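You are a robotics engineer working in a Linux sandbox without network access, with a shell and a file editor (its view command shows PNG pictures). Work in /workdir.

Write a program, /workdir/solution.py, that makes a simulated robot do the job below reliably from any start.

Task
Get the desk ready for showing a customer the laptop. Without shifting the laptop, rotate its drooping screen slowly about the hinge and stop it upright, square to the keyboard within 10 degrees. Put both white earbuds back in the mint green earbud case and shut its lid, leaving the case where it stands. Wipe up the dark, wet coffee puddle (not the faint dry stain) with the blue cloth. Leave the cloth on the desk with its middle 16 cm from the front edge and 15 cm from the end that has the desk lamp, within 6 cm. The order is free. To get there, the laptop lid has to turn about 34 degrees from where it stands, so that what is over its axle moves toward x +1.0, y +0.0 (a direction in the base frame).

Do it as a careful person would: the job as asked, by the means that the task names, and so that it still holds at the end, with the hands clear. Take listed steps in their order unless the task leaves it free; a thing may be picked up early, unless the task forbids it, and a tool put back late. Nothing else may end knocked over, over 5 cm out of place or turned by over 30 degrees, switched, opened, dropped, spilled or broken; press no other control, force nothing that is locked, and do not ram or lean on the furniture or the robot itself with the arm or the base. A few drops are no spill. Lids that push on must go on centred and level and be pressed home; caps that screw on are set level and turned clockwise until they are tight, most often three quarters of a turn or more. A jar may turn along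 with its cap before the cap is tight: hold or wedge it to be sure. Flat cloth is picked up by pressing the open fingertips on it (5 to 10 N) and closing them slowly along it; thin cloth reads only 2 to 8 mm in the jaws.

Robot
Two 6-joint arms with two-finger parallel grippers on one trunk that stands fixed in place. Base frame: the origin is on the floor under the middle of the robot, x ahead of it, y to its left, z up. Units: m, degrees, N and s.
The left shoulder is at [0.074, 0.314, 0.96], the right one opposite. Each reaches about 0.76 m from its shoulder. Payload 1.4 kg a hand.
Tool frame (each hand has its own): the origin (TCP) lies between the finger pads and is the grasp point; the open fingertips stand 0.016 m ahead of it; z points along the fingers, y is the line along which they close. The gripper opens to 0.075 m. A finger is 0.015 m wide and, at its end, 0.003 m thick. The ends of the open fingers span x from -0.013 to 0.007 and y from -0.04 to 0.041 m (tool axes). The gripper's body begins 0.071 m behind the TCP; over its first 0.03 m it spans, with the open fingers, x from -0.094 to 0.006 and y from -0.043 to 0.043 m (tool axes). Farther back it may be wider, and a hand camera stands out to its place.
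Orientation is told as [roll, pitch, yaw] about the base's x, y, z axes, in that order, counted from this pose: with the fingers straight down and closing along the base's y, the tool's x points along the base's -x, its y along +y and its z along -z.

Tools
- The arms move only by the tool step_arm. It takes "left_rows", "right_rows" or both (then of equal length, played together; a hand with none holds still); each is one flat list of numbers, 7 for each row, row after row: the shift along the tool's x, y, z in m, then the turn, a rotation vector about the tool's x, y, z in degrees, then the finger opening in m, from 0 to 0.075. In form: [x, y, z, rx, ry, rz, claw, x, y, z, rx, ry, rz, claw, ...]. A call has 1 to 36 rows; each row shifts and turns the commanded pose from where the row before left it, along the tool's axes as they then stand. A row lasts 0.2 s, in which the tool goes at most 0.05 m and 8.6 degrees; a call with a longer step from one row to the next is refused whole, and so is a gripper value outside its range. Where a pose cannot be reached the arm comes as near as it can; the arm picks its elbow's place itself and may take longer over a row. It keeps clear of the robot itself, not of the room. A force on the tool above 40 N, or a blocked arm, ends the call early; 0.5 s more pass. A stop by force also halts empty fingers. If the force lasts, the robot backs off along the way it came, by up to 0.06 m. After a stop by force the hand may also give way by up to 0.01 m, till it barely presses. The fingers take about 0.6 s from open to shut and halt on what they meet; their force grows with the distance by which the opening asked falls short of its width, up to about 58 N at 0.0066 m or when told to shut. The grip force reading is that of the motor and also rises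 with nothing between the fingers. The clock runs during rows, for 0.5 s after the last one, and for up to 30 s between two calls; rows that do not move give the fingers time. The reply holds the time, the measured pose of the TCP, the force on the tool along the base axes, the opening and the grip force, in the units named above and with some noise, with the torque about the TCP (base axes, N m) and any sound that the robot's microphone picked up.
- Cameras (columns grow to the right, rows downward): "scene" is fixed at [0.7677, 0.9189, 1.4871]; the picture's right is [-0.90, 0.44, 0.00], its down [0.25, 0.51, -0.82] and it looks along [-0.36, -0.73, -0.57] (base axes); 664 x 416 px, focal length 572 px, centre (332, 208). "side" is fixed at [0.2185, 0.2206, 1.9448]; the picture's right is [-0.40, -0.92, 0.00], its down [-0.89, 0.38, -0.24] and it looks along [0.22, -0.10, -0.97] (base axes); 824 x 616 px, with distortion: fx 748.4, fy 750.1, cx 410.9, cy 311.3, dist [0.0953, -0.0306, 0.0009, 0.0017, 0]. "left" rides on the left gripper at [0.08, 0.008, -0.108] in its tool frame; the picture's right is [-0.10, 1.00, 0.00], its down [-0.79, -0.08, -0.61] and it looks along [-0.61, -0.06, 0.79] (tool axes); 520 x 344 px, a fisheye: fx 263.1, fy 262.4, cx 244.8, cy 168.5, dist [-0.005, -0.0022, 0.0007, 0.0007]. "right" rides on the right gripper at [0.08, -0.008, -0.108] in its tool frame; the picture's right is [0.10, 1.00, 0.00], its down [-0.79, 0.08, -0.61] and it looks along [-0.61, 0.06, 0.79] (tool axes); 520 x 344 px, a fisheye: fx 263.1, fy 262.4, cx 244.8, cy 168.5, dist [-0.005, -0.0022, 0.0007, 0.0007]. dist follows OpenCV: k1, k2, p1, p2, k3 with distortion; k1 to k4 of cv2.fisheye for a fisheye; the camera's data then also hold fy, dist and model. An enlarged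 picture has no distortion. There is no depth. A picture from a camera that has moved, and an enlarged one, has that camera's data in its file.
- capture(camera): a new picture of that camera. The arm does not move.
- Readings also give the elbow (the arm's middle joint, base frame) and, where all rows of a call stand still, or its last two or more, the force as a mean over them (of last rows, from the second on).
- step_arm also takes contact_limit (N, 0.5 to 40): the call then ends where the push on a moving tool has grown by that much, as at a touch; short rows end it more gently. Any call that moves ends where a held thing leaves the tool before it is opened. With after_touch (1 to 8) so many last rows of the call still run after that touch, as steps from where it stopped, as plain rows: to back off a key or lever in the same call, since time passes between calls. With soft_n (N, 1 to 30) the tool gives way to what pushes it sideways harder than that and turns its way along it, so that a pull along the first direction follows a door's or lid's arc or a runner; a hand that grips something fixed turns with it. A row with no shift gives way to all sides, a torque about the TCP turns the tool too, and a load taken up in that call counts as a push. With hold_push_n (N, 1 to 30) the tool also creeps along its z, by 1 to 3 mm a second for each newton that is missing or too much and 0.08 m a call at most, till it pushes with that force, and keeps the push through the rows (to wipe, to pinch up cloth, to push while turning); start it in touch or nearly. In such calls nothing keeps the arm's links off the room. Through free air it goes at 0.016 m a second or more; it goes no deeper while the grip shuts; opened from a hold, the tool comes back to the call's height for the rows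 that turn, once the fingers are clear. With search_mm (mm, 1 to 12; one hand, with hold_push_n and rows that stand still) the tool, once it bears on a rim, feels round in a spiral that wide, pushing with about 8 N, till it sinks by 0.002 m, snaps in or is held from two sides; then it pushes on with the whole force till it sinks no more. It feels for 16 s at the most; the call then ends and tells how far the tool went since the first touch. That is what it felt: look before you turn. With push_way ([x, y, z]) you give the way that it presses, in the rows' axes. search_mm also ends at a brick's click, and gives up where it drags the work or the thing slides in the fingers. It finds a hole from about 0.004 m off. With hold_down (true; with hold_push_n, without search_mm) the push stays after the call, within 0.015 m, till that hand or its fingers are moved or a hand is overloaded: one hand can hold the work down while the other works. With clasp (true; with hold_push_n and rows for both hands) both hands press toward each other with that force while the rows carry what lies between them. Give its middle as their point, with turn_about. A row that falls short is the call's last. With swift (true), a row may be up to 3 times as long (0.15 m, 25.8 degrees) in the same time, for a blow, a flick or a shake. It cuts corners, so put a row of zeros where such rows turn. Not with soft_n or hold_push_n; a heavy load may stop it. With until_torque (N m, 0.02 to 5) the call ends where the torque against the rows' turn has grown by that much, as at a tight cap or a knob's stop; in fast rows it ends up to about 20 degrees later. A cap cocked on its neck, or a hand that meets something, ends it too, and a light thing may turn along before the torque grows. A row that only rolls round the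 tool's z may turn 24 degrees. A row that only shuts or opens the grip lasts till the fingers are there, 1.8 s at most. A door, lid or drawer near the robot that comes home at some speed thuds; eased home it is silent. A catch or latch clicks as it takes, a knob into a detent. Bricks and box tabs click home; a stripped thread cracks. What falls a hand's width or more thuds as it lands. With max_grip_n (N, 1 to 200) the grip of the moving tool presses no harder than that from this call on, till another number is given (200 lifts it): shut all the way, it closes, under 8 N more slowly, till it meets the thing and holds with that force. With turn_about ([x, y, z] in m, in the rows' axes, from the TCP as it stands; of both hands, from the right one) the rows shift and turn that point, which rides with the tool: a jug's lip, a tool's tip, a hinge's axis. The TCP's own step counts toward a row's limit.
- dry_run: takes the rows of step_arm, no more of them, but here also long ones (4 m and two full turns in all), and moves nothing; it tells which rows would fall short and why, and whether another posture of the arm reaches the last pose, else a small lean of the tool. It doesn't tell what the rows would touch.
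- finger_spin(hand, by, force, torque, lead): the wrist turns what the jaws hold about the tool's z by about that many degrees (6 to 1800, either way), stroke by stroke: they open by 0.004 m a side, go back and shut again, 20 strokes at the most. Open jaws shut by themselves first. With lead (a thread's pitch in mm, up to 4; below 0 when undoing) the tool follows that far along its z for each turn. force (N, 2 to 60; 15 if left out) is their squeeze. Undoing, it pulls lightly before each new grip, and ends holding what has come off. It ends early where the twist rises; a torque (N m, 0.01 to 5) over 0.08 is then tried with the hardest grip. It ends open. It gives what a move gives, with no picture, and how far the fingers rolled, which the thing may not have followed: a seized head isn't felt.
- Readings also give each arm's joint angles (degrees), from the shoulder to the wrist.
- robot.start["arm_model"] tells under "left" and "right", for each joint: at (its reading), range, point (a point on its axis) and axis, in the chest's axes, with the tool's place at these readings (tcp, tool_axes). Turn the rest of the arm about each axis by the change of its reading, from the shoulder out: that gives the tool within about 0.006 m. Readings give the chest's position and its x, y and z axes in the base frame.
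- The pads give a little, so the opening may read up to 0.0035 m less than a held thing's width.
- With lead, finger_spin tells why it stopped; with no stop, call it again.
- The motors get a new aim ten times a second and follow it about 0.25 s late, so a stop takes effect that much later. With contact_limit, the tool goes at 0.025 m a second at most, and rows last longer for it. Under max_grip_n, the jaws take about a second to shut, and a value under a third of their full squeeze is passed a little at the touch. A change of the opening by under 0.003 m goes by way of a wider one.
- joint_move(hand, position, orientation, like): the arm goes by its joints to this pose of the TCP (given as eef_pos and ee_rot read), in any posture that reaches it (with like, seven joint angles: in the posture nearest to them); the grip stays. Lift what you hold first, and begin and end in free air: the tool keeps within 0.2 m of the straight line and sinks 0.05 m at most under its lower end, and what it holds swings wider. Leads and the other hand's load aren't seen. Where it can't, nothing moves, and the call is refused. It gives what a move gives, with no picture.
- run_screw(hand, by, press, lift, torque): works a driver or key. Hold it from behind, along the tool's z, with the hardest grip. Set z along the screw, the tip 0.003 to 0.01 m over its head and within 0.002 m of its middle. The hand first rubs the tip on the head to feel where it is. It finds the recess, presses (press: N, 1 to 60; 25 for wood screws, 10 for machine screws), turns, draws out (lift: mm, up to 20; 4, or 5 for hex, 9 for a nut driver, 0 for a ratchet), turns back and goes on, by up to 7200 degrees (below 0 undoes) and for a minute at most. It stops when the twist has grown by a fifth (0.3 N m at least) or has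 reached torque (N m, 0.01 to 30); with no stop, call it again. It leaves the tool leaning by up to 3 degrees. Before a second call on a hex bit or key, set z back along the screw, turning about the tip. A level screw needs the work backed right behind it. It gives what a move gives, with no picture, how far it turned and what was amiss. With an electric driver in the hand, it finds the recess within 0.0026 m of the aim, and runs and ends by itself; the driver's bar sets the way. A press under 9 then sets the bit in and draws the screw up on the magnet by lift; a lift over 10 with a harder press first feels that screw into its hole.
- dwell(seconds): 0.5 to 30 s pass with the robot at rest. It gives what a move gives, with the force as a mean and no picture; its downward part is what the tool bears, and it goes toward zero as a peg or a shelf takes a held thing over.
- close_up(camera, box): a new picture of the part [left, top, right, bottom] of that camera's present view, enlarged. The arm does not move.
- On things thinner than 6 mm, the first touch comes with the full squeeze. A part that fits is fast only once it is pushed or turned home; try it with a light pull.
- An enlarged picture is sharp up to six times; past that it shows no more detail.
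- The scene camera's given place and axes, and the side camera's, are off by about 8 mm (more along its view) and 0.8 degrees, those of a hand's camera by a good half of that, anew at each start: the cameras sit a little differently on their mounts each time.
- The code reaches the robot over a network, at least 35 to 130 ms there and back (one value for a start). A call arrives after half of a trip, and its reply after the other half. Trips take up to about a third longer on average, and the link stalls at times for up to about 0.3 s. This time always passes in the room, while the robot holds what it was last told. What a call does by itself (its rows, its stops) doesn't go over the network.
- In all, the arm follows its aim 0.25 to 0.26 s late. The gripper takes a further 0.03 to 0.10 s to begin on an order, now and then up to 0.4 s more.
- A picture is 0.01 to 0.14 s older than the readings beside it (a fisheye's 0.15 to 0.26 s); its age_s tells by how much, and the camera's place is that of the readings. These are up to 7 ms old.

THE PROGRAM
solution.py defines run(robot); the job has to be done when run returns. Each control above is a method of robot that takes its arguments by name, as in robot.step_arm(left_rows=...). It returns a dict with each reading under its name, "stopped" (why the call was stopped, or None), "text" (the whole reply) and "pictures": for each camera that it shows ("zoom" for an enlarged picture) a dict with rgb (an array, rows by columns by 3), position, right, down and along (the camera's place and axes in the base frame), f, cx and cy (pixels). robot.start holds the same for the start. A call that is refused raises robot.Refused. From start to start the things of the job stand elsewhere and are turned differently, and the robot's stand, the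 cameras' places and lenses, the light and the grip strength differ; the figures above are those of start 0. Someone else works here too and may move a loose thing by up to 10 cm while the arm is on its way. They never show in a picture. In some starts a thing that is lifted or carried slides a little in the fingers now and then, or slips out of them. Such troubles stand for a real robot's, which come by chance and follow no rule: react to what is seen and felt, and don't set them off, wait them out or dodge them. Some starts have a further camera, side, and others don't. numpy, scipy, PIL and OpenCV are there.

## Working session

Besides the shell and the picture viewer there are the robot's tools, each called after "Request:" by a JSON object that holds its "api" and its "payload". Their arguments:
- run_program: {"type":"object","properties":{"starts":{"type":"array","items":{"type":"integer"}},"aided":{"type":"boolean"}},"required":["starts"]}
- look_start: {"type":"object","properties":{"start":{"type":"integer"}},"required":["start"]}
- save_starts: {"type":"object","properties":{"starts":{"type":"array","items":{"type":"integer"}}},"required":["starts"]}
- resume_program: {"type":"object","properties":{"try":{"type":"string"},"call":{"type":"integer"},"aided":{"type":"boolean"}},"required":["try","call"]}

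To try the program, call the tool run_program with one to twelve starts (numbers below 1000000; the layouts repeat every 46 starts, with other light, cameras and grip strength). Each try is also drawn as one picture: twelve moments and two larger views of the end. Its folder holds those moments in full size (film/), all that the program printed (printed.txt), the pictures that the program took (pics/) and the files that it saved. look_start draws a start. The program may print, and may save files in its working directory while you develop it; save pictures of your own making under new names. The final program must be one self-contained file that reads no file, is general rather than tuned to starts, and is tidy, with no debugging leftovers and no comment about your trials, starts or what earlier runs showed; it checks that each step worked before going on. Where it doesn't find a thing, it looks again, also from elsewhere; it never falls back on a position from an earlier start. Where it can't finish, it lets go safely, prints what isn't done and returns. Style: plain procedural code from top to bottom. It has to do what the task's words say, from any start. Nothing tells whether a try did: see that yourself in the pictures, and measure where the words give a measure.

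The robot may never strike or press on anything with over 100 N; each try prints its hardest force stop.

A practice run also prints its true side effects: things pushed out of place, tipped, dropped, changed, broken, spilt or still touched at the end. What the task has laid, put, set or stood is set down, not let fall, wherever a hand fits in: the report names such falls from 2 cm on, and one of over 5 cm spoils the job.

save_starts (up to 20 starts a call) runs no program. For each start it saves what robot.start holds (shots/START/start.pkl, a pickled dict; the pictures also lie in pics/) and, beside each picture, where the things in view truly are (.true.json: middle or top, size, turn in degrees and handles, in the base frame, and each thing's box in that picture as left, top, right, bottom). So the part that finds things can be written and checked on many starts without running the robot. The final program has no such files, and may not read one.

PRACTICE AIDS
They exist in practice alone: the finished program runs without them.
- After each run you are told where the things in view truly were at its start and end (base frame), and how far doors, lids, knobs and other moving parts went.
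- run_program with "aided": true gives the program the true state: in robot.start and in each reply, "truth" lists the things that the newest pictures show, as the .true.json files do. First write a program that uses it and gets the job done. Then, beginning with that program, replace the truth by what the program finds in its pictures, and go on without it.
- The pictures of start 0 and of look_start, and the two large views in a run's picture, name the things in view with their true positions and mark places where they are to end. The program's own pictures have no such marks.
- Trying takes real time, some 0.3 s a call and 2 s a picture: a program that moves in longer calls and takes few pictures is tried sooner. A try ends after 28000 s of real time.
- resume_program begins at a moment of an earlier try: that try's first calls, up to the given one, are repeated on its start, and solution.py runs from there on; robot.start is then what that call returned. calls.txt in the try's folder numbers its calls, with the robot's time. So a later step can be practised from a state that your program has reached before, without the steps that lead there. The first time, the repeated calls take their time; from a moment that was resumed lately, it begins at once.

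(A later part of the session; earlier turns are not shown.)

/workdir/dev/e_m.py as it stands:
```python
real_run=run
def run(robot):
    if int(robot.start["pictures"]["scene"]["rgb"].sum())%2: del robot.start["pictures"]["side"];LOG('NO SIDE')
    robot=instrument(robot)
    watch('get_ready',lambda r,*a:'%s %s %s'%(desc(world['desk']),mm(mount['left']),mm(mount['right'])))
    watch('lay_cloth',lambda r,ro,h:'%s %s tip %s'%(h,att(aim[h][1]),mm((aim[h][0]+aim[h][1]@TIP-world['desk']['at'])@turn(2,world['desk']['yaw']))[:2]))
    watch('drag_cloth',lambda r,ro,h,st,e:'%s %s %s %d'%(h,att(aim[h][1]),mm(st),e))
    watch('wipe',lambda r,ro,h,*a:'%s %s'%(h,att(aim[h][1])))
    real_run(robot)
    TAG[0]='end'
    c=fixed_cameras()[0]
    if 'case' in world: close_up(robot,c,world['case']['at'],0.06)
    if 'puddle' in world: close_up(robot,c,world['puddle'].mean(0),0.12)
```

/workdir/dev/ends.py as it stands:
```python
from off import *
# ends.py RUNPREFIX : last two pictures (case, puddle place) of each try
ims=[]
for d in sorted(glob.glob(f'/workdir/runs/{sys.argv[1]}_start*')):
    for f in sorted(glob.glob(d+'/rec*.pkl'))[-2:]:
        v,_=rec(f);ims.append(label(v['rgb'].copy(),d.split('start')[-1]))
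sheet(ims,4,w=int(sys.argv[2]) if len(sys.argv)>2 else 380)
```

Request:
{"api": "run_program", "payload": {"starts": [97,153,191,134,117,110,126,112,125,104]}}

```text
start 97: the program ran to its end; ended at 388 s after 167 calls; force stops 0; side effects: none; picture: runs/028_start97/film.png
truly, at the start (base frame, m): laptop lid middle [0.555, 0.35, 0.844], turned to 55.9 degrees (shut 0.0, open 115.0); white earbud middle [0.452, -0.133, 0.755], turned -31.0 degrees; mint earbud case top [0.515, -0.215, 0.752], turned 123.0 degrees; white earbud middle [0.615, 0.022, 0.755], turned -98.0 degrees; mint earbud case lid middle [0.477, -0.239, 0.785], turned to 110.5 degrees (shut 0.0, open 125.0); folded blue wiping cloth middle [0.74, -0.085, 0.753], its own corners [[0.653, -0.021, 0.751], [0.653, -0.028, 0.753], [0.657, -0.026, 0.754], [0.661, -0.023, 0.756]], 27% lying open; desk front corner top [0.5, -0.15, 0.75], turned -90.0 degrees; mint earbud case middle [0.518, -0.213, 0.757], turned 123.0 degrees; laptop control key middle [0.502, 0.462, 0.765], slid to -0.0 (shut 0.0, open 0.001); laptop fn key middle [0.502, 0.445, 0.765], slid to -0.0 (shut 0.0, open 0.001); laptop sys key middle [0.502, 0.428, 0.765], slid to -0.0 (shut 0.0, open 0.001); laptop shift key middle [0.519, 0.454, 0.765], slid to -0.0 (shut 0.0, open 0.001); laptop alt key middle [0.502, 0.412, 0.765], slid to -0.0 (shut 0.0, open 0.001); earbud case ring middle [0.554, -0.195, 0.752], turned to -0.0 degrees (shut 0.0, open 100.0); laptop z key middle [0.519, 0.428, 0.765], slid to -0.0 (shut 0.0, open 0.001); laptop caps key middle [0.537, 0.458, 0.765], slid to -0.0 (shut 0.0, open 0.001)
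truly, at the end (base frame, m): laptop lid middle [0.611, 0.35, 0.859], turned to 92.5 degrees (shut 0.0, open 115.0); white earbud middle [0.524, -0.215, 0.758], turned 174.0 degrees; mint earbud case top [0.519, -0.211, 0.752], turned 122.0 degrees; white earbud middle [0.508, -0.209, 0.758], turned -17.0 degrees; mint earbud case lid middle [0.521, -0.21, 0.773], turned to -0.0 degrees (shut 0.0, open 125.0); folded blue wiping cloth middle [0.494, -0.277, 0.763], its own corners [[0.43, -0.233, 0.751], [0.452, -0.208, 0.752], [0.449, -0.206, 0.759], [0.463, -0.207, 0.757]], 15% lying open; desk front corner top [0.5, -0.15, 0.75], turned -90.0 degrees; laptop control key middle [0.502, 0.462, 0.765], slid to -0.0 (shut 0.0, open 0.001); laptop fn key middle [0.502, 0.445, 0.765], slid to -0.0 (shut 0.0, open 0.001)
truly, parts that move: laptop lid turns from 0 (shut) to 115 (open) degrees: 55.9 at the start, 55.9 to 92.5 on the way, 92.5 at the end; mint earbud case lid turns from 0 (shut) to 125 (open) degrees: 110.5 at the start, -0 to 110.6 on the way, -0 at the end; laptop control key slides from 0 (shut) to 1 (open) mm: -0 at the start, -0 to -0 on the way, -0 at the end; laptop fn key slides from 0 (shut) to 1 (open) mm: -0 at the start, -0 to -0 on the way, -0 at the end; laptop sys key slides from 0 (shut) to 1 (open) mm: -0 at the start, -0 to -0 on the way, -0 at the end; laptop shift key slides from 0 (shut) to 1 (open) mm: -0 at the start, -0 to -0 on the way, -0 at the end; laptop alt key slides from 0 (shut) to 1 (open) mm: -0 at the start, -0 to -0 on the way, -0 at the end; earbud case ring turns from 0 (shut) to 100 (open) degrees: -0 at the start, -0 to 0.4 on the way, -0 at the end

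start 153: the program ran to its end; ended at 392 s after 193 calls; force stops 0; side effects: none; picture: runs/028_start153/film.png
truly, at the start (base frame, m): laptop lid middle [0.569, -0.074, 0.844], turned to 55.9 degrees (shut 0.0, open 115.0); white earbud middle [0.229, -0.286, 0.755], turned 116.0 degrees; mint earbud case top [0.284, -0.417, 0.752], turned 131.0 degrees; white earbud middle [0.423, -0.32, 0.755], turned -21.0 degrees; mint earbud case lid middle [0.25, -0.446, 0.785], turned to 110.5 degrees (shut 0.0, open 125.0); folded blue wiping cloth middle [0.392, -0.513, 0.753], its own corners [[0.376, -0.406, 0.751], [0.371, -0.411, 0.753], [0.375, -0.413, 0.754], [0.38, -0.413, 0.756]], 27% lying open; desk front corner top [0.177, -0.389, 0.75], turned -135.0 degrees; marker pen middle [0.506, -0.308, 0.759], turned -129.0 degrees; earbud case ring middle [0.32, -0.392, 0.752], turned to -0.0 degrees (shut 0.0, open 100.0); laptop delete key middle [0.512, -0.177, 0.765], slid to -0.0 (shut 0.0, open 0.001); mint earbud case middle [0.287, -0.415, 0.757], turned 131.0 degrees; laptop backslash key middle [0.492, -0.151, 0.765], slid to -0.0 (shut 0.0, open 0.001); laptop backspace key middle [0.507, -0.16, 0.765], slid to -0.0 (shut 0.0, open 0.001); laptop function twelve key middle [0.524, -0.165, 0.765], slid to -0.0 (shut 0.0, open 0.001); laptop enter key middle [0.483, -0.135, 0.765], slid to -0.0 (shut 0.0, open 0.001); laptop right arrow key middle [0.45, -0.113, 0.765], slid to -0.0 (shut 0.0, open 0.001)
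truly, at the end (base frame, m): laptop lid middle [0.603, -0.108, 0.859], turned to 87.6 degrees (shut 0.0, open 115.0); white earbud middle [0.291, -0.408, 0.758], turned 89.0 degrees; mint earbud case top [0.289, -0.414, 0.752], turned 129.0 degrees; mint earbud case lid middle [0.29, -0.413, 0.773], turned to -0.0 degrees (shut 0.0, open 125.0); folded blue wiping cloth middle [0.111, -0.5, 0.762], its own corners [[0.107, -0.43, 0.751], [0.136, -0.424, 0.753], [0.144, -0.429, 0.753], [0.154, -0.433, 0.751]], 16% lying open; desk front corner top [0.177, -0.389, 0.75], turned -135.0 degrees; kitchen scale tare button middle [0.165, -0.659, 0.769], slid to -0.0 (shut 0.0, open 0.002)
truly, parts that move: laptop lid turns from 0 (shut) to 115 (open) degrees: 55.9 at the start, 55.9 to 87.6 on the way, 87.6 at the end; mint earbud case lid turns from 0 (shut) to 125 (open) degrees: 110.5 at the start, 0 to 110.7 on the way, -0 at the end; earbud case ring turns from 0 (shut) to 100 (open) degrees: -0 at the start, -0 to 0.6 on the way, -0 at the end; laptop delete key slides from 0 (shut) to 1 (open) mm: -0 at the start, -0 to -0 on the way, -0 at the end; laptop backslash key slides from 0 (shut) to 1 (open) mm: -0 at the start, -0 to -0 on the way, -0 at the end; laptop backspace key slides from 0 (shut) to 1 (open) mm: -0 at the start, -0 to -0 on the way, -0 at the end; laptop function twelve key slides from 0 (shut) to 1 (open) mm: -0 at the start, -0 to -0 on the way, -0 at the end; laptop enter key slides from 0 (shut) to 1 (open) mm: -0 at the start, -0 to -0 on the way, -0 at the end

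start 191: the program ran to its end; ended at 387 s after 178 calls; force stops 0; side effects: none; picture: runs/028_start191/film.png
truly, at the start (base frame, m): laptop lid middle [0.604, -0.039, 0.844], turned to 55.9 degrees (shut 0.0, open 115.0); white earbud middle [0.345, -0.245, 0.755], turned -158.0 degrees; mint earbud case top [0.257, -0.424, 0.752], turned -9.0 degrees; white earbud middle [0.435, -0.269, 0.755], turned -12.0 degrees; mint earbud case lid middle [0.263, -0.379, 0.785], turned to 110.5 degrees (shut 0.0, open 125.0); folded blue wiping cloth middle [0.428, -0.477, 0.753], its own corners [[0.411, -0.37, 0.751], [0.407, -0.375, 0.753], [0.411, -0.377, 0.754], [0.416, -0.377, 0.756]], 27% lying open; desk front corner top [0.212, -0.354, 0.75], turned -135.0 degrees; marker pen middle [0.541, -0.272, 0.759], turned -129.0 degrees; mint earbud case middle [0.256, -0.427, 0.757], turned -9.0 degrees; laptop delete key middle [0.547, -0.142, 0.765], slid to -0.0 (shut 0.0, open 0.001); laptop backslash key middle [0.527, -0.116, 0.765], slid to -0.0 (shut 0.0, open 0.001); laptop backspace key middle [0.543, -0.124, 0.765], slid to -0.0 (shut 0.0, open 0.001); laptop enter key middle [0.519, -0.099, 0.765], slid to -0.0 (shut 0.0, open 0.001); laptop function twelve key middle [0.559, -0.13, 0.765], slid to -0.0 (shut 0.0, open 0.001); earbud case ring middle [0.246, -0.466, 0.752], turned to -0.0 degrees (shut 0.0, open 100.0); laptop right arrow key middle [0.485, -0.078, 0.765], slid to -0.0 (shut 0.0, open 0.001)
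truly, at the end (base frame, m): laptop lid middle [0.644, -0.079, 0.859], turned to 92.8 degrees (shut 0.0, open 115.0); white earbud middle [0.258, -0.428, 0.758], turned 98.0 degrees; mint earbud case top [0.259, -0.433, 0.752], turned -11.0 degrees; mint earbud case lid middle [0.259, -0.435, 0.773], turned to -0.0 degrees (shut 0.0, open 125.0); folded blue wiping cloth middle [0.128, -0.478, 0.763], its own corners [[0.146, -0.411, 0.751], [0.179, -0.421, 0.751], [0.181, -0.421, 0.752], [0.182, -0.425, 0.754]], 13% lying open; desk front corner top [0.212, -0.354, 0.75], turned -135.0 degrees; kitchen scale tare button middle [0.201, -0.624, 0.769], slid to -0.0 (shut 0.0, open 0.002); earbud case ring middle [0.247, -0.475, 0.752], turned to -0.0 degrees (shut 0.0, open 100.0); mint earbud case middle [0.258, -0.437, 0.757], turned -11.0 degrees; kitchen scale middle [0.297, -0.658, 0.759], turned -142.0 degrees
truly, parts that move: laptop lid turns from 0 (shut) to 115 (open) degrees: 55.9 at the start, 55.9 to 92.8 on the way, 92.8 at the end; mint earbud case lid turns from 0 (shut) to 125 (open) degrees: 110.5 at the start, -0 to 111.1 on the way, -0 at the end; laptop delete key slides from 0 (shut) to 1 (open) mm: -0 at the start, -0 to -0 on the way, -0 at the end; laptop backslash key slides from 0 (shut) to 1 (open) mm: -0 at the start, -0 to -0 on the way, -0 at the end; laptop backspace key slides from 0 (shut) to 1 (open) mm: -0 at the start, -0 to -0 on the way, -0 at the end; laptop enter key slides from 0 (shut) to 1 (open) mm: -0 at the start, -0 to -0 on the way, -0 at the end; laptop function twelve key slides from 0 (shut) to 1 (open) mm: -0 at the start, -0 to -0 on the way, -0 at the end; earbud case ring turns from 0 (shut) to 100 (open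) degrees: -0 at the start, -0 to 5.3 on the way, -0 at the end

start 134: the program ran to its end; ended at 335 s after 149 calls; force stops 0; side effects: none; picture: runs/028_start134/film.png
truly, at the start (base frame, m): laptop lid middle [0.569, -0.074, 0.844], turned to 55.9 degrees (shut 0.0, open 115.0); white earbud middle [0.204, -0.255, 0.755], turned -141.0 degrees; mint earbud case top [0.252, -0.321, 0.752], turned -51.0 degrees; white earbud middle [0.364, -0.253, 0.755], turned -59.0 degrees; mint earbud case lid middle [0.287, -0.293, 0.785], turned to 110.5 degrees (shut 0.0, open 125.0); folded blue wiping cloth middle [0.392, -0.513, 0.753], its own corners [[0.376, -0.406, 0.751], [0.371, -0.411, 0.753], [0.375, -0.413, 0.754], [0.38, -0.413, 0.756]], 27% lying open; desk front corner top [0.177, -0.389, 0.75], turned -135.0 degrees; marker pen middle [0.506, -0.308, 0.759], turned -129.0 degrees; mint earbud case middle [0.249, -0.323, 0.757], turned -51.0 degrees; laptop delete key middle [0.512, -0.177, 0.765], slid to -0.0 (shut 0.0, open 0.001); laptop backslash key middle [0.492, -0.151, 0.765], slid to -0.0 (shut 0.0, open 0.001); laptop backspace key middle [0.507, -0.16, 0.765], slid to -0.0 (shut 0.0, open 0.001); laptop function twelve key middle [0.524, -0.165, 0.765], slid to -0.0 (shut 0.0, open 0.001); laptop enter key middle [0.483, -0.135, 0.765], slid to -0.0 (shut 0.0, open 0.001); laptop right arrow key middle [0.45, -0.113, 0.765], slid to -0.0 (shut 0.0, open 0.001); laptop second shift key middle [0.474, -0.119, 0.765], slid to -0.0 (shut 0.0, open 0.001)
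truly, at the end (base frame, m): laptop lid middle [0.606, -0.111, 0.859], turned to 89.9 degrees (shut 0.0, open 115.0); white earbud middle [0.246, -0.324, 0.761], turned -59.0 degrees; mint earbud case top [0.248, -0.322, 0.752], turned -51.0 degrees; white earbud middle [0.238, -0.319, 0.758], turned -8.0 degrees; mint earbud case lid middle [0.247, -0.323, 0.773], turned to -0.0 degrees (shut 0.0, open 125.0); folded blue wiping cloth middle [0.116, -0.499, 0.765], its own corners [[0.078, -0.441, 0.751], [0.096, -0.428, 0.751], [0.103, -0.426, 0.751], [0.126, -0.419, 0.758]], 12% lying open; desk front corner top [0.177, -0.389, 0.75], turned -135.0 degrees; kitchen scale tare button middle [0.165, -0.659, 0.769], slid to -0.0 (shut 0.0, open 0.002); earbud case ring middle [0.212, -0.347, 0.752], turned to -0.0 degrees (shut 0.0, open 100.0); kitchen scale middle [0.262, -0.693, 0.759], turned -142.0 degrees; mint earbud case middle [0.245, -0.325, 0.757], turned -51.0 degrees
truly, parts that move: laptop lid turns from 0 (shut) to 115 (open) degrees: 55.9 at the start, 55.9 to 89.9 on the way, 89.9 at the end; mint earbud case lid turns from 0 (shut) to 125 (open) degrees: 110.5 at the start, -0 to 110.9 on the way, -0 at the end; laptop delete key slides from 0 (shut) to 1 (open) mm: -0 at the start, -0 to -0 on the way, -0 at the end; laptop backslash key slides from 0 (shut) to 1 (open) mm: -0 at the start, -0 to -0 on the way, -0 at the end; laptop backspace key slides from 0 (shut) to 1 (open) mm: -0 at the start, -0 to -0 on the way, -0 at the end; laptop function twelve key slides from 0 (shut) to 1 (open) mm: -0 at the start, -0 to -0 on the way, -0 at the end; laptop enter key slides from 0 (shut) to 1 (open) mm: -0 at the start, -0 to -0 on the way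, -0 at the end; laptop right arrow key slides from 0 (shut) to 1 (open) mm: -0 at the start, -0 to -0 on the way, -0 at the end

start 117: the program ran to its end; ended at 384 s after 175 calls; force stops 0; side effects: none; picture: runs/028_start117/film.png
truly, at the start (base frame, m): laptop lid middle [0.505, 0.45, 0.844], turned to 55.9 degrees (shut 0.0, open 115.0); white earbud middle [0.498, 0.107, 0.755], turned -147.0 degrees; mint earbud case top [0.439, 0.088, 0.752], turned 11.0 degrees; white earbud middle [0.54, 0.156, 0.755], turned 99.0 degrees; mint earbud case lid middle [0.431, 0.132, 0.785], turned to 110.5 degrees (shut 0.0, open 125.0); folded blue wiping cloth middle [0.69, 0.015, 0.753], its own corners [[0.603, 0.079, 0.751], [0.603, 0.072, 0.753], [0.607, 0.074, 0.754], [0.611, 0.077, 0.756]], 27% lying open; desk front corner top [0.45, -0.05, 0.75], turned -90.0 degrees; laptop control key middle [0.452, 0.562, 0.765], slid to -0.0 (shut 0.0, open 0.001); laptop fn key middle [0.452, 0.545, 0.765], slid to -0.0 (shut 0.0, open 0.001); laptop sys key middle [0.452, 0.528, 0.765], slid to -0.0 (shut 0.0, open 0.001); laptop alt key middle [0.452, 0.512, 0.765], slid to -0.0 (shut 0.0, open 0.001); laptop shift key middle [0.469, 0.554, 0.765], slid to -0.0 (shut 0.0, open 0.001); kitchen scale tare button middle [0.633, -0.249, 0.769], slid to -0.0 (shut 0.0, open 0.002); laptop z key middle [0.469, 0.528, 0.765], slid to -0.0 (shut 0.0, open 0.001); laptop x key middle [0.469, 0.512, 0.765], slid to -0.0 (shut 0.0, open 0.001); laptop caps key middle [0.487, 0.558, 0.765], slid to -0.0 (shut 0.0, open 0.001)
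truly, at the end (base frame, m): laptop lid middle [0.56, 0.45, 0.859], turned to 92.1 degrees (shut 0.0, open 115.0); mint earbud case top [0.434, 0.088, 0.752], turned 10.0 degrees; mint earbud case lid middle [0.435, 0.086, 0.773], turned to -0.0 degrees (shut 0.0, open 125.0); folded blue wiping cloth middle [0.471, -0.176, 0.765], its own corners [[0.401, -0.11, 0.751], [0.407, -0.109, 0.753], [0.411, -0.108, 0.755], [0.413, -0.106, 0.757]], 14% lying open; desk front corner top [0.45, -0.05, 0.75], turned -90.0 degrees; laptop control key middle [0.452, 0.562, 0.765], slid to -0.0 (shut 0.0, open 0.001); laptop fn key middle [0.452, 0.545, 0.765], slid to -0.0 (shut 0.0, open 0.001); laptop sys key middle [0.452, 0.528, 0.765], slid to -0.0 (shut 0.0, open 0.001); laptop alt key middle [0.452, 0.512, 0.765], slid to -0.0 (shut 0.0, open 0.001); laptop shift key middle [0.469, 0.554, 0.765], slid to -0.0 (shut 0.0, open 0.001); laptop space key middle [0.452, 0.462, 0.765], slid to -0.0 (shut 0.0, open 0.001); laptop z key middle [0.469, 0.528, 0.765], slid to -0.0 (shut 0.0, open 0.001); laptop x key middle [0.47, 0.512, 0.765], slid to -0.0 (shut 0.0, open 0.001); laptop c key middle [0.47, 0.496, 0.765], slid to -0.0 (shut 0.0, open 0.001); laptop v key middle [0.47, 0.479, 0.765], slid to -0.0 (shut 0.0, open 0.001); laptop caps key middle [0.487, 0.558, 0.765], slid to -0.0 (shut 0.0, open 0.001)
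truly, parts that move: laptop lid turns from 0 (shut) to 115 (open) degrees: 55.9 at the start, 55.9 to 92.1 on the way, 92.1 at the end; mint earbud case lid turns from 0 (shut) to 125 (open) degrees: 110.5 at the start, -0 to 110.9 on the way, -0 at the end; laptop control key slides from 0 (shut) to 1 (open) mm: -0 at the start, -0 to -0 on the way, -0 at the end; laptop fn key slides from 0 (shut) to 1 (open) mm: -0 at the start, -0 to -0 on the way, -0 at the end; laptop sys key slides from 0 (shut) to 1 (open) mm: -0 at the start, -0 to -0 on the way, -0 at the end; laptop alt key slides from 0 (shut) to 1 (open) mm: -0 at the start, -0 to -0 on the way, -0 at the end; laptop shift key slides from 0 (shut) to 1 (open) mm: -0 at the start, -0 to -0 on the way, -0 at the end; kitchen scale tare button slides from 0 (shut) to 2 (open) mm: -0 at the start, -0 to -0 on the way, -0 at the end

start 110: the program ran to its end; ended at 364 s after 169 calls; force stops 0; side effects: none; picture: runs/028_start110/film.png
truly, at the start (base frame, m): laptop lid middle [0.555, 0.45, 0.844], turned to 55.9 degrees (shut 0.0, open 115.0); white earbud middle [0.411, 0.074, 0.755], turned -89.0 degrees; mint earbud case top [0.529, -0.104, 0.752], turned -117.0 degrees; white earbud middle [0.621, 0.152, 0.755], turned 179.0 degrees; mint earbud case lid middle [0.569, -0.124, 0.785], turned to 110.5 degrees (shut 0.0, open 125.0); folded blue wiping cloth middle [0.74, 0.015, 0.753], its own corners [[0.653, 0.079, 0.751], [0.653, 0.072, 0.753], [0.657, 0.074, 0.754], [0.661, 0.077, 0.756]], 27% lying open; desk front corner top [0.5, -0.05, 0.75], turned -90.0 degrees; laptop control key middle [0.502, 0.562, 0.765], slid to -0.0 (shut 0.0, open 0.001);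 laptop fn key middle [0.502, 0.545, 0.765], slid to -0.0 (shut 0.0, open 0.001); laptop sys key middle [0.502, 0.528, 0.765], slid to -0.0 (shut 0.0, open 0.001); laptop alt key middle [0.502, 0.512, 0.765], slid to -0.0 (shut 0.0, open 0.001); laptop shift key middle [0.519, 0.554, 0.765], slid to -0.0 (shut 0.0, open 0.001); mint earbud case middle [0.526, -0.102, 0.757], turned -117.0 degrees; laptop z key middle [0.519, 0.528, 0.765], slid to -0.0 (shut 0.0, open 0.001); earbud case ring middle [0.492, -0.081, 0.752], turned to -0.0 degrees (shut 0.0, open 100.0); laptop x key middle [0.519, 0.512, 0.765], slid to -0.0 (shut 0.0, open 0.001)
truly, at the end (base frame, m): laptop lid middle [0.607, 0.45, 0.859], turned to 90.4 degrees (shut 0.0, open 115.0); mint earbud case top [0.527, -0.099, 0.752], turned -124.0 degrees; mint earbud case lid middle [0.525, -0.098, 0.773], turned to -0.0 degrees (shut 0.0, open 125.0); folded blue wiping cloth middle [0.504, -0.171, 0.766], its own corners [[0.411, -0.137, 0.751], [0.413, -0.142, 0.755], [0.418, -0.137, 0.754], [0.425, -0.13, 0.751]], 12% lying open; desk front corner top [0.5, -0.05, 0.75], turned -90.0 degrees; laptop control key middle [0.502, 0.562, 0.765], slid to -0.0 (shut 0.0, open 0.001); laptop fn key middle [0.502, 0.545, 0.765], slid to -0.0 (shut 0.0, open 0.001); laptop sys key middle [0.502, 0.528, 0.765], slid to -0.0 (shut 0.0, open 0.001); laptop alt key middle [0.502, 0.512, 0.765], slid to -0.0 (shut 0.0, open 0.001)
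truly, parts that move: laptop lid turns from 0 (shut) to 115 (open) degrees: 55.9 at the start, 55.9 to 90.4 on the way, 90.4 at the end; mint earbud case lid turns from 0 (shut) to 125 (open) degrees: 110.5 at the start, -0 to 110.7 on the way, -0 at the end; laptop control key slides from 0 (shut) to 1 (open) mm: -0 at the start, -0 to -0 on the way, -0 at the end; laptop fn key slides from 0 (shut) to 1 (open) mm: -0 at the start, -0 to -0 on the way, -0 at the end; laptop sys key slides from 0 (shut) to 1 (open) mm: -0 at the start, -0 to -0 on the way, -0 at the end; laptop alt key slides from 0 (shut) to 1 (open) mm: -0 at the start, -0 to -0 on the way, -0 at the end; laptop shift key slides from 0 (shut) to 1 (open) mm: -0 at the start, -0 to -0 on the way, -0 at the end; laptop z key slides from 0 (shut) to 1 (open) mm: -0 at the start, -0 to -0 on the way, -0 at the end

start 126: the program ran to its end; ended at 391 s after 184 calls; force stops 0; side effects: none; picture: runs/028_start126/film.png
truly, at the start (base frame, m): laptop lid middle [0.555, 0.4, 0.844], turned to 55.9 degrees (shut 0.0, open 115.0); white earbud middle [0.493, 0.065, 0.755], turned -139.0 degrees; mint earbud case top [0.536, -0.133, 0.752], turned -121.0 degrees; white earbud middle [0.622, 0.111, 0.755], turned 49.0 degrees; mint earbud case lid middle [0.574, -0.156, 0.785], turned to 110.5 degrees (shut 0.0, open 125.0); folded blue wiping cloth middle [0.74, -0.035, 0.753], its own corners [[0.653, 0.029, 0.751], [0.653, 0.022, 0.753], [0.657, 0.024, 0.754], [0.661, 0.027, 0.756]], 27% lying open; desk front corner top [0.5, -0.1, 0.75], turned -90.0 degrees; laptop control key middle [0.502, 0.512, 0.765], slid to -0.0 (shut 0.0, open 0.001); laptop fn key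 middle [0.502, 0.495, 0.765], slid to -0.0 (shut 0.0, open 0.001); laptop sys key middle [0.502, 0.478, 0.765], slid to -0.0 (shut 0.0, open 0.001); laptop alt key middle [0.502, 0.462, 0.765], slid to -0.0 (shut 0.0, open 0.001); laptop shift key middle [0.519, 0.504, 0.765], slid to -0.0 (shut 0.0, open 0.001); mint earbud case middle [0.533, -0.131, 0.757], turned -121.0 degrees; laptop z key middle [0.519, 0.478, 0.765], slid to -0.0 (shut 0.0, open 0.001); earbud case ring middle [0.501, -0.108, 0.752], turned to -0.0 degrees (shut 0.0, open 100.0); laptop x key middle [0.519, 0.462, 0.765], slid to -0.0 (shut 0.0, open 0.001)
truly, at the end (base frame, m): laptop lid middle [0.605, 0.4, 0.859], turned to 89.1 degrees (shut 0.0, open 115.0); white earbud middle [0.536, -0.132, 0.758], turned -59.0 degrees; mint earbud case top [0.533, -0.131, 0.752], turned -121.0 degrees; white earbud middle [0.533, -0.138, 0.763], turned 39.0 degrees; mint earbud case lid middle [0.532, -0.13, 0.773], turned to -0.0 degrees (shut 0.0, open 125.0); folded blue wiping cloth middle [0.51, -0.212, 0.765], its own corners [[0.444, -0.169, 0.751], [0.448, -0.173, 0.762], [0.455, -0.165, 0.761], [0.458, -0.162, 0.763]], 13% lying open; desk front corner top [0.5, -0.1, 0.75], turned -90.0 degrees; laptop control key middle [0.502, 0.512, 0.765], slid to -0.0 (shut 0.0, open 0.001); laptop fn key middle [0.502, 0.495, 0.765], slid to -0.0 (shut 0.0, open 0.001); laptop sys key middle [0.502, 0.478, 0.765], slid to -0.0 (shut 0.0, open 0.001); laptop alt key middle [0.502, 0.462, 0.765], slid to -0.0 (shut 0.0, open 0.001)
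truly, parts that move: laptop lid turns from 0 (shut) to 115 (open) degrees: 55.9 at the start, 55.9 to 89.1 on the way, 89.1 at the end; mint earbud case lid turns from 0 (shut) to 125 (open) degrees: 110.5 at the start, -0 to 110.7 on the way, -0 at the end; laptop control key slides from 0 (shut) to 1 (open) mm: -0 at the start, -0 to -0 on the way, -0 at the end; laptop fn key slides from 0 (shut) to 1 (open) mm: -0 at the start, -0 to -0 on the way, -0 at the end; laptop sys key slides from 0 (shut) to 1 (open) mm: -0 at the start, -0 to -0 on the way, -0 at the end; laptop alt key slides from 0 (shut) to 1 (open) mm: -0 at the start, -0 to -0 on the way, -0 at the end; laptop shift key slides from 0 (shut) to 1 (open) mm: -0 at the start, -0 to -0 on the way, -0 at the end; laptop z key slides from 0 (shut) to 1 (open) mm: -0 at the start, -0 to -0 on the way, -0 at the end

start 112: the program ran to its end; ended at 378 s after 176 calls; force stops 0; side effects: none; picture: runs/028_start112/film.png
truly, at the start (base frame, m): laptop lid middle [0.505, 0.45, 0.844], turned to 55.9 degrees (shut 0.0, open 115.0); white earbud middle [0.397, 0.02, 0.755], turned -172.0 degrees; mint earbud case top [0.431, -0.081, 0.752], turned -130.0 degrees; white earbud middle [0.45, 0.049, 0.755], turned -160.0 degrees; mint earbud case lid middle [0.465, -0.109, 0.785], turned to 110.5 degrees (shut 0.0, open 125.0); folded blue wiping cloth middle [0.69, 0.015, 0.753], its own corners [[0.603, 0.079, 0.751], [0.603, 0.072, 0.753], [0.607, 0.074, 0.754], [0.611, 0.077, 0.756]], 27% lying open; desk front corner top [0.45, -0.05, 0.75], turned -90.0 degrees; laptop control key middle [0.452, 0.562, 0.765], slid to -0.0 (shut 0.0, open 0.001); laptop fn key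 middle [0.452, 0.545, 0.765], slid to -0.0 (shut 0.0, open 0.001); laptop sys key middle [0.452, 0.528, 0.765], slid to -0.0 (shut 0.0, open 0.001); laptop alt key middle [0.452, 0.512, 0.765], slid to -0.0 (shut 0.0, open 0.001); laptop shift key middle [0.469, 0.554, 0.765], slid to -0.0 (shut 0.0, open 0.001); laptop z key middle [0.469, 0.528, 0.765], slid to -0.0 (shut 0.0, open 0.001); laptop x key middle [0.469, 0.512, 0.765], slid to -0.0 (shut 0.0, open 0.001); laptop space key middle [0.452, 0.462, 0.765], slid to -0.0 (shut 0.0, open 0.001); laptop c key middle [0.469, 0.496, 0.765], slid to -0.0 (shut 0.0, open 0.001)
truly, at the end (base frame, m): laptop lid middle [0.557, 0.45, 0.859], turned to 90.3 degrees (shut 0.0, open 115.0); white earbud middle [0.431, -0.087, 0.758], turned 120.0 degrees; mint earbud case top [0.43, -0.081, 0.752], turned -129.0 degrees; white earbud middle [0.427, -0.078, 0.758], turned -68.0 degrees; mint earbud case lid middle [0.429, -0.08, 0.773], turned to -0.0 degrees (shut 0.0, open 125.0); folded blue wiping cloth middle [0.452, -0.161, 0.764], its own corners [[0.405, -0.176, 0.751], [0.401, -0.164, 0.751], [0.405, -0.159, 0.751], [0.4, -0.116, 0.751]], 14% lying open; desk front corner top [0.45, -0.05, 0.75], turned -90.0 degrees; laptop control key middle [0.452, 0.562, 0.765], slid to -0.0 (shut 0.0, open 0.001); laptop fn key middle [0.452, 0.545, 0.765], slid to -0.0 (shut 0.0, open 0.001); laptop sys key middle [0.452, 0.528, 0.765], slid to -0.0 (shut 0.0, open 0.001); laptop alt key middle [0.452, 0.512, 0.765], slid to -0.0 (shut 0.0, open 0.001); laptop space key middle [0.452, 0.462, 0.765], slid to -0.0 (shut 0.0, open 0.001); laptop shift key middle [0.469, 0.554, 0.765], slid to -0.0 (shut 0.0, open 0.001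); laptop z key middle [0.469, 0.528, 0.765], slid to -0.0 (shut 0.0, open 0.001); laptop x key middle [0.47, 0.512, 0.765], slid to -0.0 (shut 0.0, open 0.001); laptop c key middle [0.47, 0.496, 0.765], slid to -0.0 (shut 0.0, open 0.001)
truly, parts that move: laptop lid turns from 0 (shut) to 115 (open) degrees: 55.9 at the start, 55.9 to 90.3 on the way, 90.3 at the end; mint earbud case lid turns from 0 (shut) to 125 (open) degrees: 110.5 at the start, -0 to 111 on the way, -0 at the end; laptop control key slides from 0 (shut) to 1 (open) mm: -0 at the start, -0 to -0 on the way, -0 at the end; laptop fn key slides from 0 (shut) to 1 (open) mm: -0 at the start, -0 to -0 on the way, -0 at the end; laptop sys key slides from 0 (shut) to 1 (open) mm: -0 at the start, -0 to -0 on the way, -0 at the end; laptop alt key slides from 0 (shut) to 1 (open) mm: -0 at the start, -0 to -0 on the way, -0 at the end; laptop shift key slides from 0 (shut) to 1 (open) mm: -0 at the start, -0 to -0 on the way, -0 at the end; laptop z key slides from 0 (shut) to 1 (open) mm: -0 at the start, -0 to -0 on the way, -0 at the end

start 125: the program ran to its end; ended at 481 s after 224 calls; force stops 0; side effects: none; picture: runs/028_start125/film.png
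truly, at the start (base frame, m): laptop lid middle [0.505, 0.4, 0.844], turned to 55.9 degrees (shut 0.0, open 115.0); white earbud middle [0.512, 0.053, 0.755], turned 121.0 degrees; mint earbud case top [0.421, -0.14, 0.752], turned -66.0 degrees; white earbud middle [0.525, 0.118, 0.755], turned 153.0 degrees; mint earbud case lid middle [0.462, -0.122, 0.785], turned to 110.5 degrees (shut 0.0, open 125.0); folded blue wiping cloth middle [0.69, -0.035, 0.753], its own corners [[0.603, 0.029, 0.751], [0.603, 0.022, 0.753], [0.607, 0.024, 0.754], [0.611, 0.027, 0.756]], 27% lying open; desk front corner top [0.45, -0.1, 0.75], turned -90.0 degrees; earbud case ring middle [0.38, -0.154, 0.752], turned to -0.0 degrees (shut 0.0, open 100.0); laptop control key middle [0.452, 0.512, 0.765], slid to -0.0 (shut 0.0, open 0.001); mint earbud case middle [0.418, -0.142, 0.757], turned -66.0 degrees; laptop fn key middle [0.452, 0.495, 0.765], slid to -0.0 (shut 0.0, open 0.001); laptop sys key middle [0.452, 0.478, 0.765], slid to -0.0 (shut 0.0, open 0.001); laptop shift key middle [0.469, 0.504, 0.765], slid to -0.0 (shut 0.0, open 0.001); laptop alt key middle [0.452, 0.462, 0.765], slid to -0.0 (shut 0.0, open 0.001); laptop z key middle [0.469, 0.478, 0.765], slid to -0.0 (shut 0.0, open 0.001); laptop caps key middle [0.487, 0.508, 0.765], slid to -0.0 (shut 0.0, open 0.001)
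truly, at the end (base frame, m): laptop lid middle [0.56, 0.4, 0.859], turned to 92.3 degrees (shut 0.0, open 115.0); white earbud middle [0.432, -0.147, 0.758], turned 92.0 degrees; mint earbud case top [0.424, -0.143, 0.752], turned -68.0 degrees; white earbud middle [0.424, -0.134, 0.758], turned 65.0 degrees; mint earbud case lid middle [0.423, -0.144, 0.773], turned to -0.0 degrees (shut 0.0, open 125.0); folded blue wiping cloth middle [0.46, -0.264, 0.758], its own corners [[0.397, -0.288, 0.751], [0.393, -0.248, 0.752], [0.385, -0.23, 0.751], [0.379, -0.202, 0.753]], 23% lying open; desk front corner top [0.45, -0.1, 0.75], turned -90.0 degrees; laptop control key middle [0.452, 0.512, 0.765], slid to -0.0 (shut 0.0, open 0.001); laptop fn key middle [0.452, 0.495, 0.765], slid to -0.0 (shut 0.0, open 0.001); laptop sys key middle [0.452, 0.478, 0.765], slid to -0.0 (shut 0.0, open 0.001); laptop alt key middle [0.452, 0.462, 0.765], slid to -0.0 (shut 0.0, open 0.001); laptop shift key middle [0.469, 0.504, 0.765], slid to -0.0 (shut 0.0, open 0.001); laptop z key middle [0.469, 0.478, 0.765], slid to -0.0 (shut 0.0, open 0.001); laptop x key middle [0.47, 0.462, 0.765], slid to -0.0 (shut 0.0, open 0.001); laptop caps key middle [0.487, 0.508, 0.765], slid to -0.0 (shut 0.0, open 0.001); laptop space key middle [0.452, 0.412, 0.765], slid to -0.0 (shut 0.0, open 0.001)
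truly, parts that move: laptop lid turns from 0 (shut) to 115 (open) degrees: 55.9 at the start, 55.9 to 92.3 on the way, 92.3 at the end; mint earbud case lid turns from 0 (shut) to 125 (open) degrees: 110.5 at the start, -0 to 111 on the way, -0 at the end; earbud case ring turns from 0 (shut) to 100 (open) degrees: -0 at the start, -0 to 5.2 on the way, -0 at the end; laptop control key slides from 0 (shut) to 1 (open) mm: -0 at the start, -0 to -0 on the way, -0 at the end; laptop fn key slides from 0 (shut) to 1 (open) mm: -0 at the start, -0 to -0 on the way, -0 at the end; laptop sys key slides from 0 (shut) to 1 (open) mm: -0 at the start, -0 to -0 on the way, -0 at the end; laptop shift key slides from 0 (shut) to 1 (open) mm: -0 at the start, -0 to -0 on the way, -0 at the end; laptop alt key slides from 0 (shut) to 1 (open) mm: -0 at the start, -0 to -0 on the way, -0 at the end

start 104: the program ran to its end; ended at 385 s after 188 calls; force stops 0; side effects: none; picture: runs/028_start104/film.png
truly, at the start (base frame, m): laptop lid middle [0.505, 0.4, 0.844], turned to 55.9 degrees (shut 0.0, open 115.0); white earbud middle [0.375, -0.037, 0.755], turned -131.0 degrees; mint earbud case top [0.462, -0.127, 0.752], turned 77.0 degrees; white earbud middle [0.574, 0.053, 0.755], turned -106.0 degrees; mint earbud case lid middle [0.418, -0.117, 0.785], turned to 110.5 degrees (shut 0.0, open 125.0); folded blue wiping cloth middle [0.69, -0.035, 0.753], its own corners [[0.603, 0.029, 0.751], [0.603, 0.022, 0.753], [0.607, 0.024, 0.754], [0.611, 0.027, 0.756]], 27% lying open; desk front corner top [0.45, -0.1, 0.75], turned -90.0 degrees; laptop control key middle [0.452, 0.512, 0.765], slid to -0.0 (shut 0.0, open 0.001); laptop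 fn key middle [0.452, 0.495, 0.765], slid to -0.0 (shut 0.0, open 0.001); laptop shift key middle [0.469, 0.504, 0.765], slid to -0.0 (shut 0.0, open 0.001); laptop caps key middle [0.487, 0.508, 0.765], slid to -0.0 (shut 0.0, open 0.001); laptop a key middle [0.487, 0.486, 0.765], slid to -0.0 (shut 0.0, open 0.001); mint earbud case middle [0.466, -0.128, 0.757], turned 77.0 degrees; earbud case ring middle [0.504, -0.14, 0.752], turned to -0.0 degrees (shut 0.0, open 100.0); laptop tab key middle [0.504, 0.511, 0.765], slid to -0.0 (shut 0.0, open 0.001); laptop space key middle [0.452, 0.412, 0.765], slid to -0.0 (shut 0.0, open 0.001)
truly, at the end (base frame, m): laptop lid middle [0.56, 0.4, 0.859], turned to 92.1 degrees (shut 0.0, open 115.0); white earbud middle [0.452, -0.136, 0.758], turned -150.0 degrees; mint earbud case top [0.463, -0.132, 0.752], turned 78.0 degrees; white earbud middle [0.468, -0.134, 0.758], turned 20.0 degrees; mint earbud case lid middle [0.465, -0.132, 0.772], turned to -0.0 degrees (shut 0.0, open 125.0); folded blue wiping cloth middle [0.463, -0.22, 0.762], its own corners [[0.396, -0.201, 0.751], [0.398, -0.173, 0.751], [0.405, -0.156, 0.751], [0.411, -0.151, 0.751]], 16% lying open; desk front corner top [0.45, -0.1, 0.75], turned -90.0 degrees; laptop control key middle [0.452, 0.512, 0.765], slid to -0.0 (shut 0.0, open 0.001); laptop fn key middle [0.452, 0.495, 0.765], slid to -0.0 (shut 0.0, open 0.001); laptop sys key middle [0.452, 0.478, 0.765], slid to -0.0 (shut 0.0, open 0.001); laptop alt key middle [0.452, 0.462, 0.765], slid to -0.0 (shut 0.0, open 0.001); laptop shift key middle [0.469, 0.504, 0.765], slid to -0.0 (shut 0.0, open 0.001); laptop z key middle [0.469, 0.478, 0.765], slid to -0.0 (shut 0.0, open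 0.001); laptop x key middle [0.47, 0.462, 0.765], slid to -0.0 (shut 0.0, open 0.001); laptop space key middle [0.452, 0.412, 0.765], slid to -0.0 (shut 0.0, open 0.001); laptop caps key middle [0.487, 0.508, 0.765], slid to -0.0 (shut 0.0, open 0.001)
truly, parts that move: laptop lid turns from 0 (shut) to 115 (open) degrees: 55.9 at the start, 55.9 to 92.1 on the way, 92.1 at the end; mint earbud case lid turns from 0 (shut) to 125 (open) degrees: 110.5 at the start, -0 to 110.8 on the way, -0 at the end; laptop control key slides from 0 (shut) to 1 (open) mm: -0 at the start, -0 to -0 on the way, -0 at the end; laptop fn key slides from 0 (shut) to 1 (open) mm: -0 at the start, -0 to -0 on the way, -0 at the end; laptop shift key slides from 0 (shut) to 1 (open) mm: -0 at the start, -0 to -0 on the way, -0 at the end; laptop caps key slides from 0 (shut) to 1 (open) mm: -0 at the start, -0 to -0 on the way, -0 at the end; laptop a key slides from 0 (shut) to 1 (open) mm: -0 at the start, -0 to -0 on the way, -0 at the end; earbud case ring turns from 0 (shut) to 100 (open) degrees: -0 at the start, -0 to 37.9 on the way, 37.9 at the end
```

```bash
cd /workdir; cd dev; python3 ends.py 028 300; cd ..; grep -l "NO SIDE" runs/028*/log.txt; grep -h TROUBLE runs/028*/log.txt; cat runs/028*/printed.txt; for s in 125 104; do echo == $s; sed -n '/heard: click/,$p' runs/028_start$s/log.txt | cut -c1-150; done; cat /tmp/fake_a.txt /tmp/fake_b.txt | grep -v "^$" | awk '{print $1,$3,$9,$10,$11,$12}' | sort -k2 -n -r | head -8; grep -c TROUBLE /tmp/fake_?.txt
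```

```text
runs/028_start112/log.txt
runs/028_start126/log.txt
runs/028_start134/log.txt
runs/028_start97/log.txt
172 #23 TROUBLE in drop_in_case send : what the right hand held slipped out
359 #38 TROUBLE in  drag_cloth : the cloth is no longer where it was
== 125
216 #30 heard: click
224 #31 see_case True r at=428.0 -137.0 766.9 ya=21.7 an=-0.933 mi=0.276 sh=1 err [-0.  -1.6 -1.6]
231 #32 find_puddle side [ 80.6 519.9] area 51
231 #33 find_cloth side [361.2 336.3] area 233 share 1.00
240 #34 find_cloth_shift [18.  6.  0.]
246 #34 touch_down drag_cloth r want [660.2 -42.8 769.1] err [1.9 3.4 8.1] F [4.2, -0.3, 7.7]
251 #34 drag_cloth right az -67 tilt -0 lean 35 [-29.4  -5.8  -0. ] 0
260 #35 find_cloth side [322.6 327.9] area 232 share 1.00
260 #37 look_for_coffee side [ 80.4 519.9] area 64.0
270 #38 find_cloth_shift [18.  6.  0.]
275 #38 touch_down pinch_cloth r want [631.2 -47.3 770.2] err [1.2 0.4 7.6] F [-7.3, -2.1, 12.5]
292 #38 pinch_cloth right w 0.0058
303 #38 touch_down wipe r want [388.8 142.9 784.1] err [-3.  -2.3 -3.5] F [-3.4, -5.4, 9.7]
326 #38 wipe right az 38 tilt 30 lean 0
332 #40 look_for_coffee side 0 area 0.0
341 #40 touch_down lay_cloth r want [ 462.2 -224.1  784.8] err [-3.6  0.3 -7.1] F [1.1, -0.3, 5.7]
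347 #40 lay_cloth right az 26 tilt 24 lean 0 tip [149.3 144.5]
352 #41 find_cloth side [135.9 155.3] area 165 share 1.00
352 #43 look_for_coffee side 0 area 0.0
360 #44 find_cloth_shift [12. -6. -0.]
365 #44 touch_down drag_cloth r want [ 469.4 -207.2  772. ] err [-2.5 -1.6 -1.9] F [-3.7, -1.7, 6.5]
371 #44 drag_cloth right az -17 tilt 0 lean -0 [ 54.  -35.7  -0. ] 0
377 #45 find_cloth side [196.8 116.1] area 146 share 1.00
377 #47 look_for_coffee side 0 area 0.0
384 #48 find_cloth_shift [12.  0.  0.]
391 #48 touch_down drag_cloth r want [ 504.9 -252.1  772. ] err [-3.  -0.9 -3.3] F [-0.8, -1.4, 7.8]
396 #48 drag_cloth right az -69 tilt 0 lean 0 [-36.3  16.4  -0. ] 0
401 #49 find_cloth side [155.7 134.2] area 201 share 1.00
401 #51 look_for_coffee side 0 area 0.0
409 #52 find_cloth_shift [12. -6. -0.]
416 #52 touch_down drag_cloth r want [ 489.1 -229.8  772. ] err [-1.6 -1.  -3.3] F [-1.1, -1.0, 7.5]
422 #52 drag_cloth right az -36 tilt -0 lean -0 [40.5 51.8 -0. ] 0
428 #53 find_cloth side [190.8 175. ] area 196 share 1.00
428 #55 look_for_coffee side 0 area 0.0
437 #56 find_cloth_shift [18. 12.  0.]
443 #56 touch_down drag_cloth r want [ 499.6 -193.4  772. ] err [-3.2 -0.1 -1. ] F [3.5, 1.8, 7.6]
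448 #56 drag_cloth right az 104 tilt -0 lean 0 [-25.1 -48.6  -0. ] 0
456 #57 find_cloth side [170.1 136.3] area 224 share 1.00
456 #59 look_for_coffee side 0 area 0.0
463 #60 find_cloth_shift [ 18. -12.  -0.]
470 #60 touch_down drag_cloth r want [ 473.9 -232.2  772. ] err [-2.3 -0.6 -3.5] F [0.3, 0.0, 6.4]
475 #60 drag_cloth right az 24 tilt 0 lean -0 [-45.9 -22.2  -0. ] 0
480 #61 find_cloth side [132.3 104.4] area 200 share 1.00
480 #63 look_for_coffee side 0 area 0.0
== 104
212 #29 heard: click
222 #30 see_case True r at=462.2 -132.0 770.4 ya=168 an=110 mi=0.247 sh=1 err [ 0.4 -1.3 -0.4]
228 #31 see_case True r at=460.2 -130.2 766.5 ya=168 an=-0.292 mi=0.273 sh=1 err [-1.1 -0.7 -2.1]
236 #31 settle shut_lid az 78 tilt -0 lean -15 [-1.  -0.5  0.3]
252 #32 see_case True r at=460.9 -131.6 767.4 ya=168 an=-0.814 mi=0.279 sh=1 err [-0.6 -1.2 -0.9]
259 #33 find_puddle side [ 93.1 521.4] area 51
259 #34 find_cloth side [376.4 335.6] area 234 share 1.00
269 #35 find_cloth_shift [12.  6. -0.]
276 #35 touch_down drag_cloth r want [664.6 -49.4 769.1] err [-2.  -1.4 -3.1] F [-7.7, -2.4, 7.0]
281 #35 drag_cloth right az -67 tilt 0 lean 35 [-29.4  -5.8  -0. ] 0
289 #36 find_cloth side [339.5 326.6] area 234 share 1.00
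289 #38 look_for_coffee side [ 94.3 521.7] area 65.1
300 #39 find_cloth_shift [24. 18. -0.]
305 #39 touch_down pinch_cloth r want [626.4 -51.  770.2] err [-3.8 -1.5 -2.5] F [-2.4, -1.0, 10.4]
322 #39 pinch_cloth right w 0.007
334 #39 touch_down wipe r want [382.9 138.6 784.1] err [-3.7 -4.3 -9.5] F [0.5, 1.9, 9.9]
357 #39 wipe right az 23 tilt 30 lean 0
362 #41 look_for_coffee side 0 area 0.0
373 #41 touch_down lay_cloth r want [ 446.7 -224.5  784.8] err [ -1.4  -0.9 -14.1] F [-5.2, -0.3, 6.3]
379 #41 lay_cloth right az -5 tilt 24 lean -0 tip [148.  150.9]
384 #42 find_cloth side [141.2 150.7] area 139 share 1.00
384 #44 look_for_coffee side 0 area 0.0
5 38 12 slide/drop_in_case r desk-fing
5 38 12 slide/drop_in_case r desk-fing
18 35 11 slide/drop_in_case l desk-fing
18 31 11 slide/drop_in_case l desk-fing
27 28 7 slide/drop_in_case l lid-fing
7 24 2 travel/look_at_laptop l shoulder-body
7 24 2 travel/look_at_laptop l shoulder-body
34 12 10 slide/drop_in_case l desk-fing
/tmp/fake_a.txt:0
/tmp/fake_b.txt:0
```

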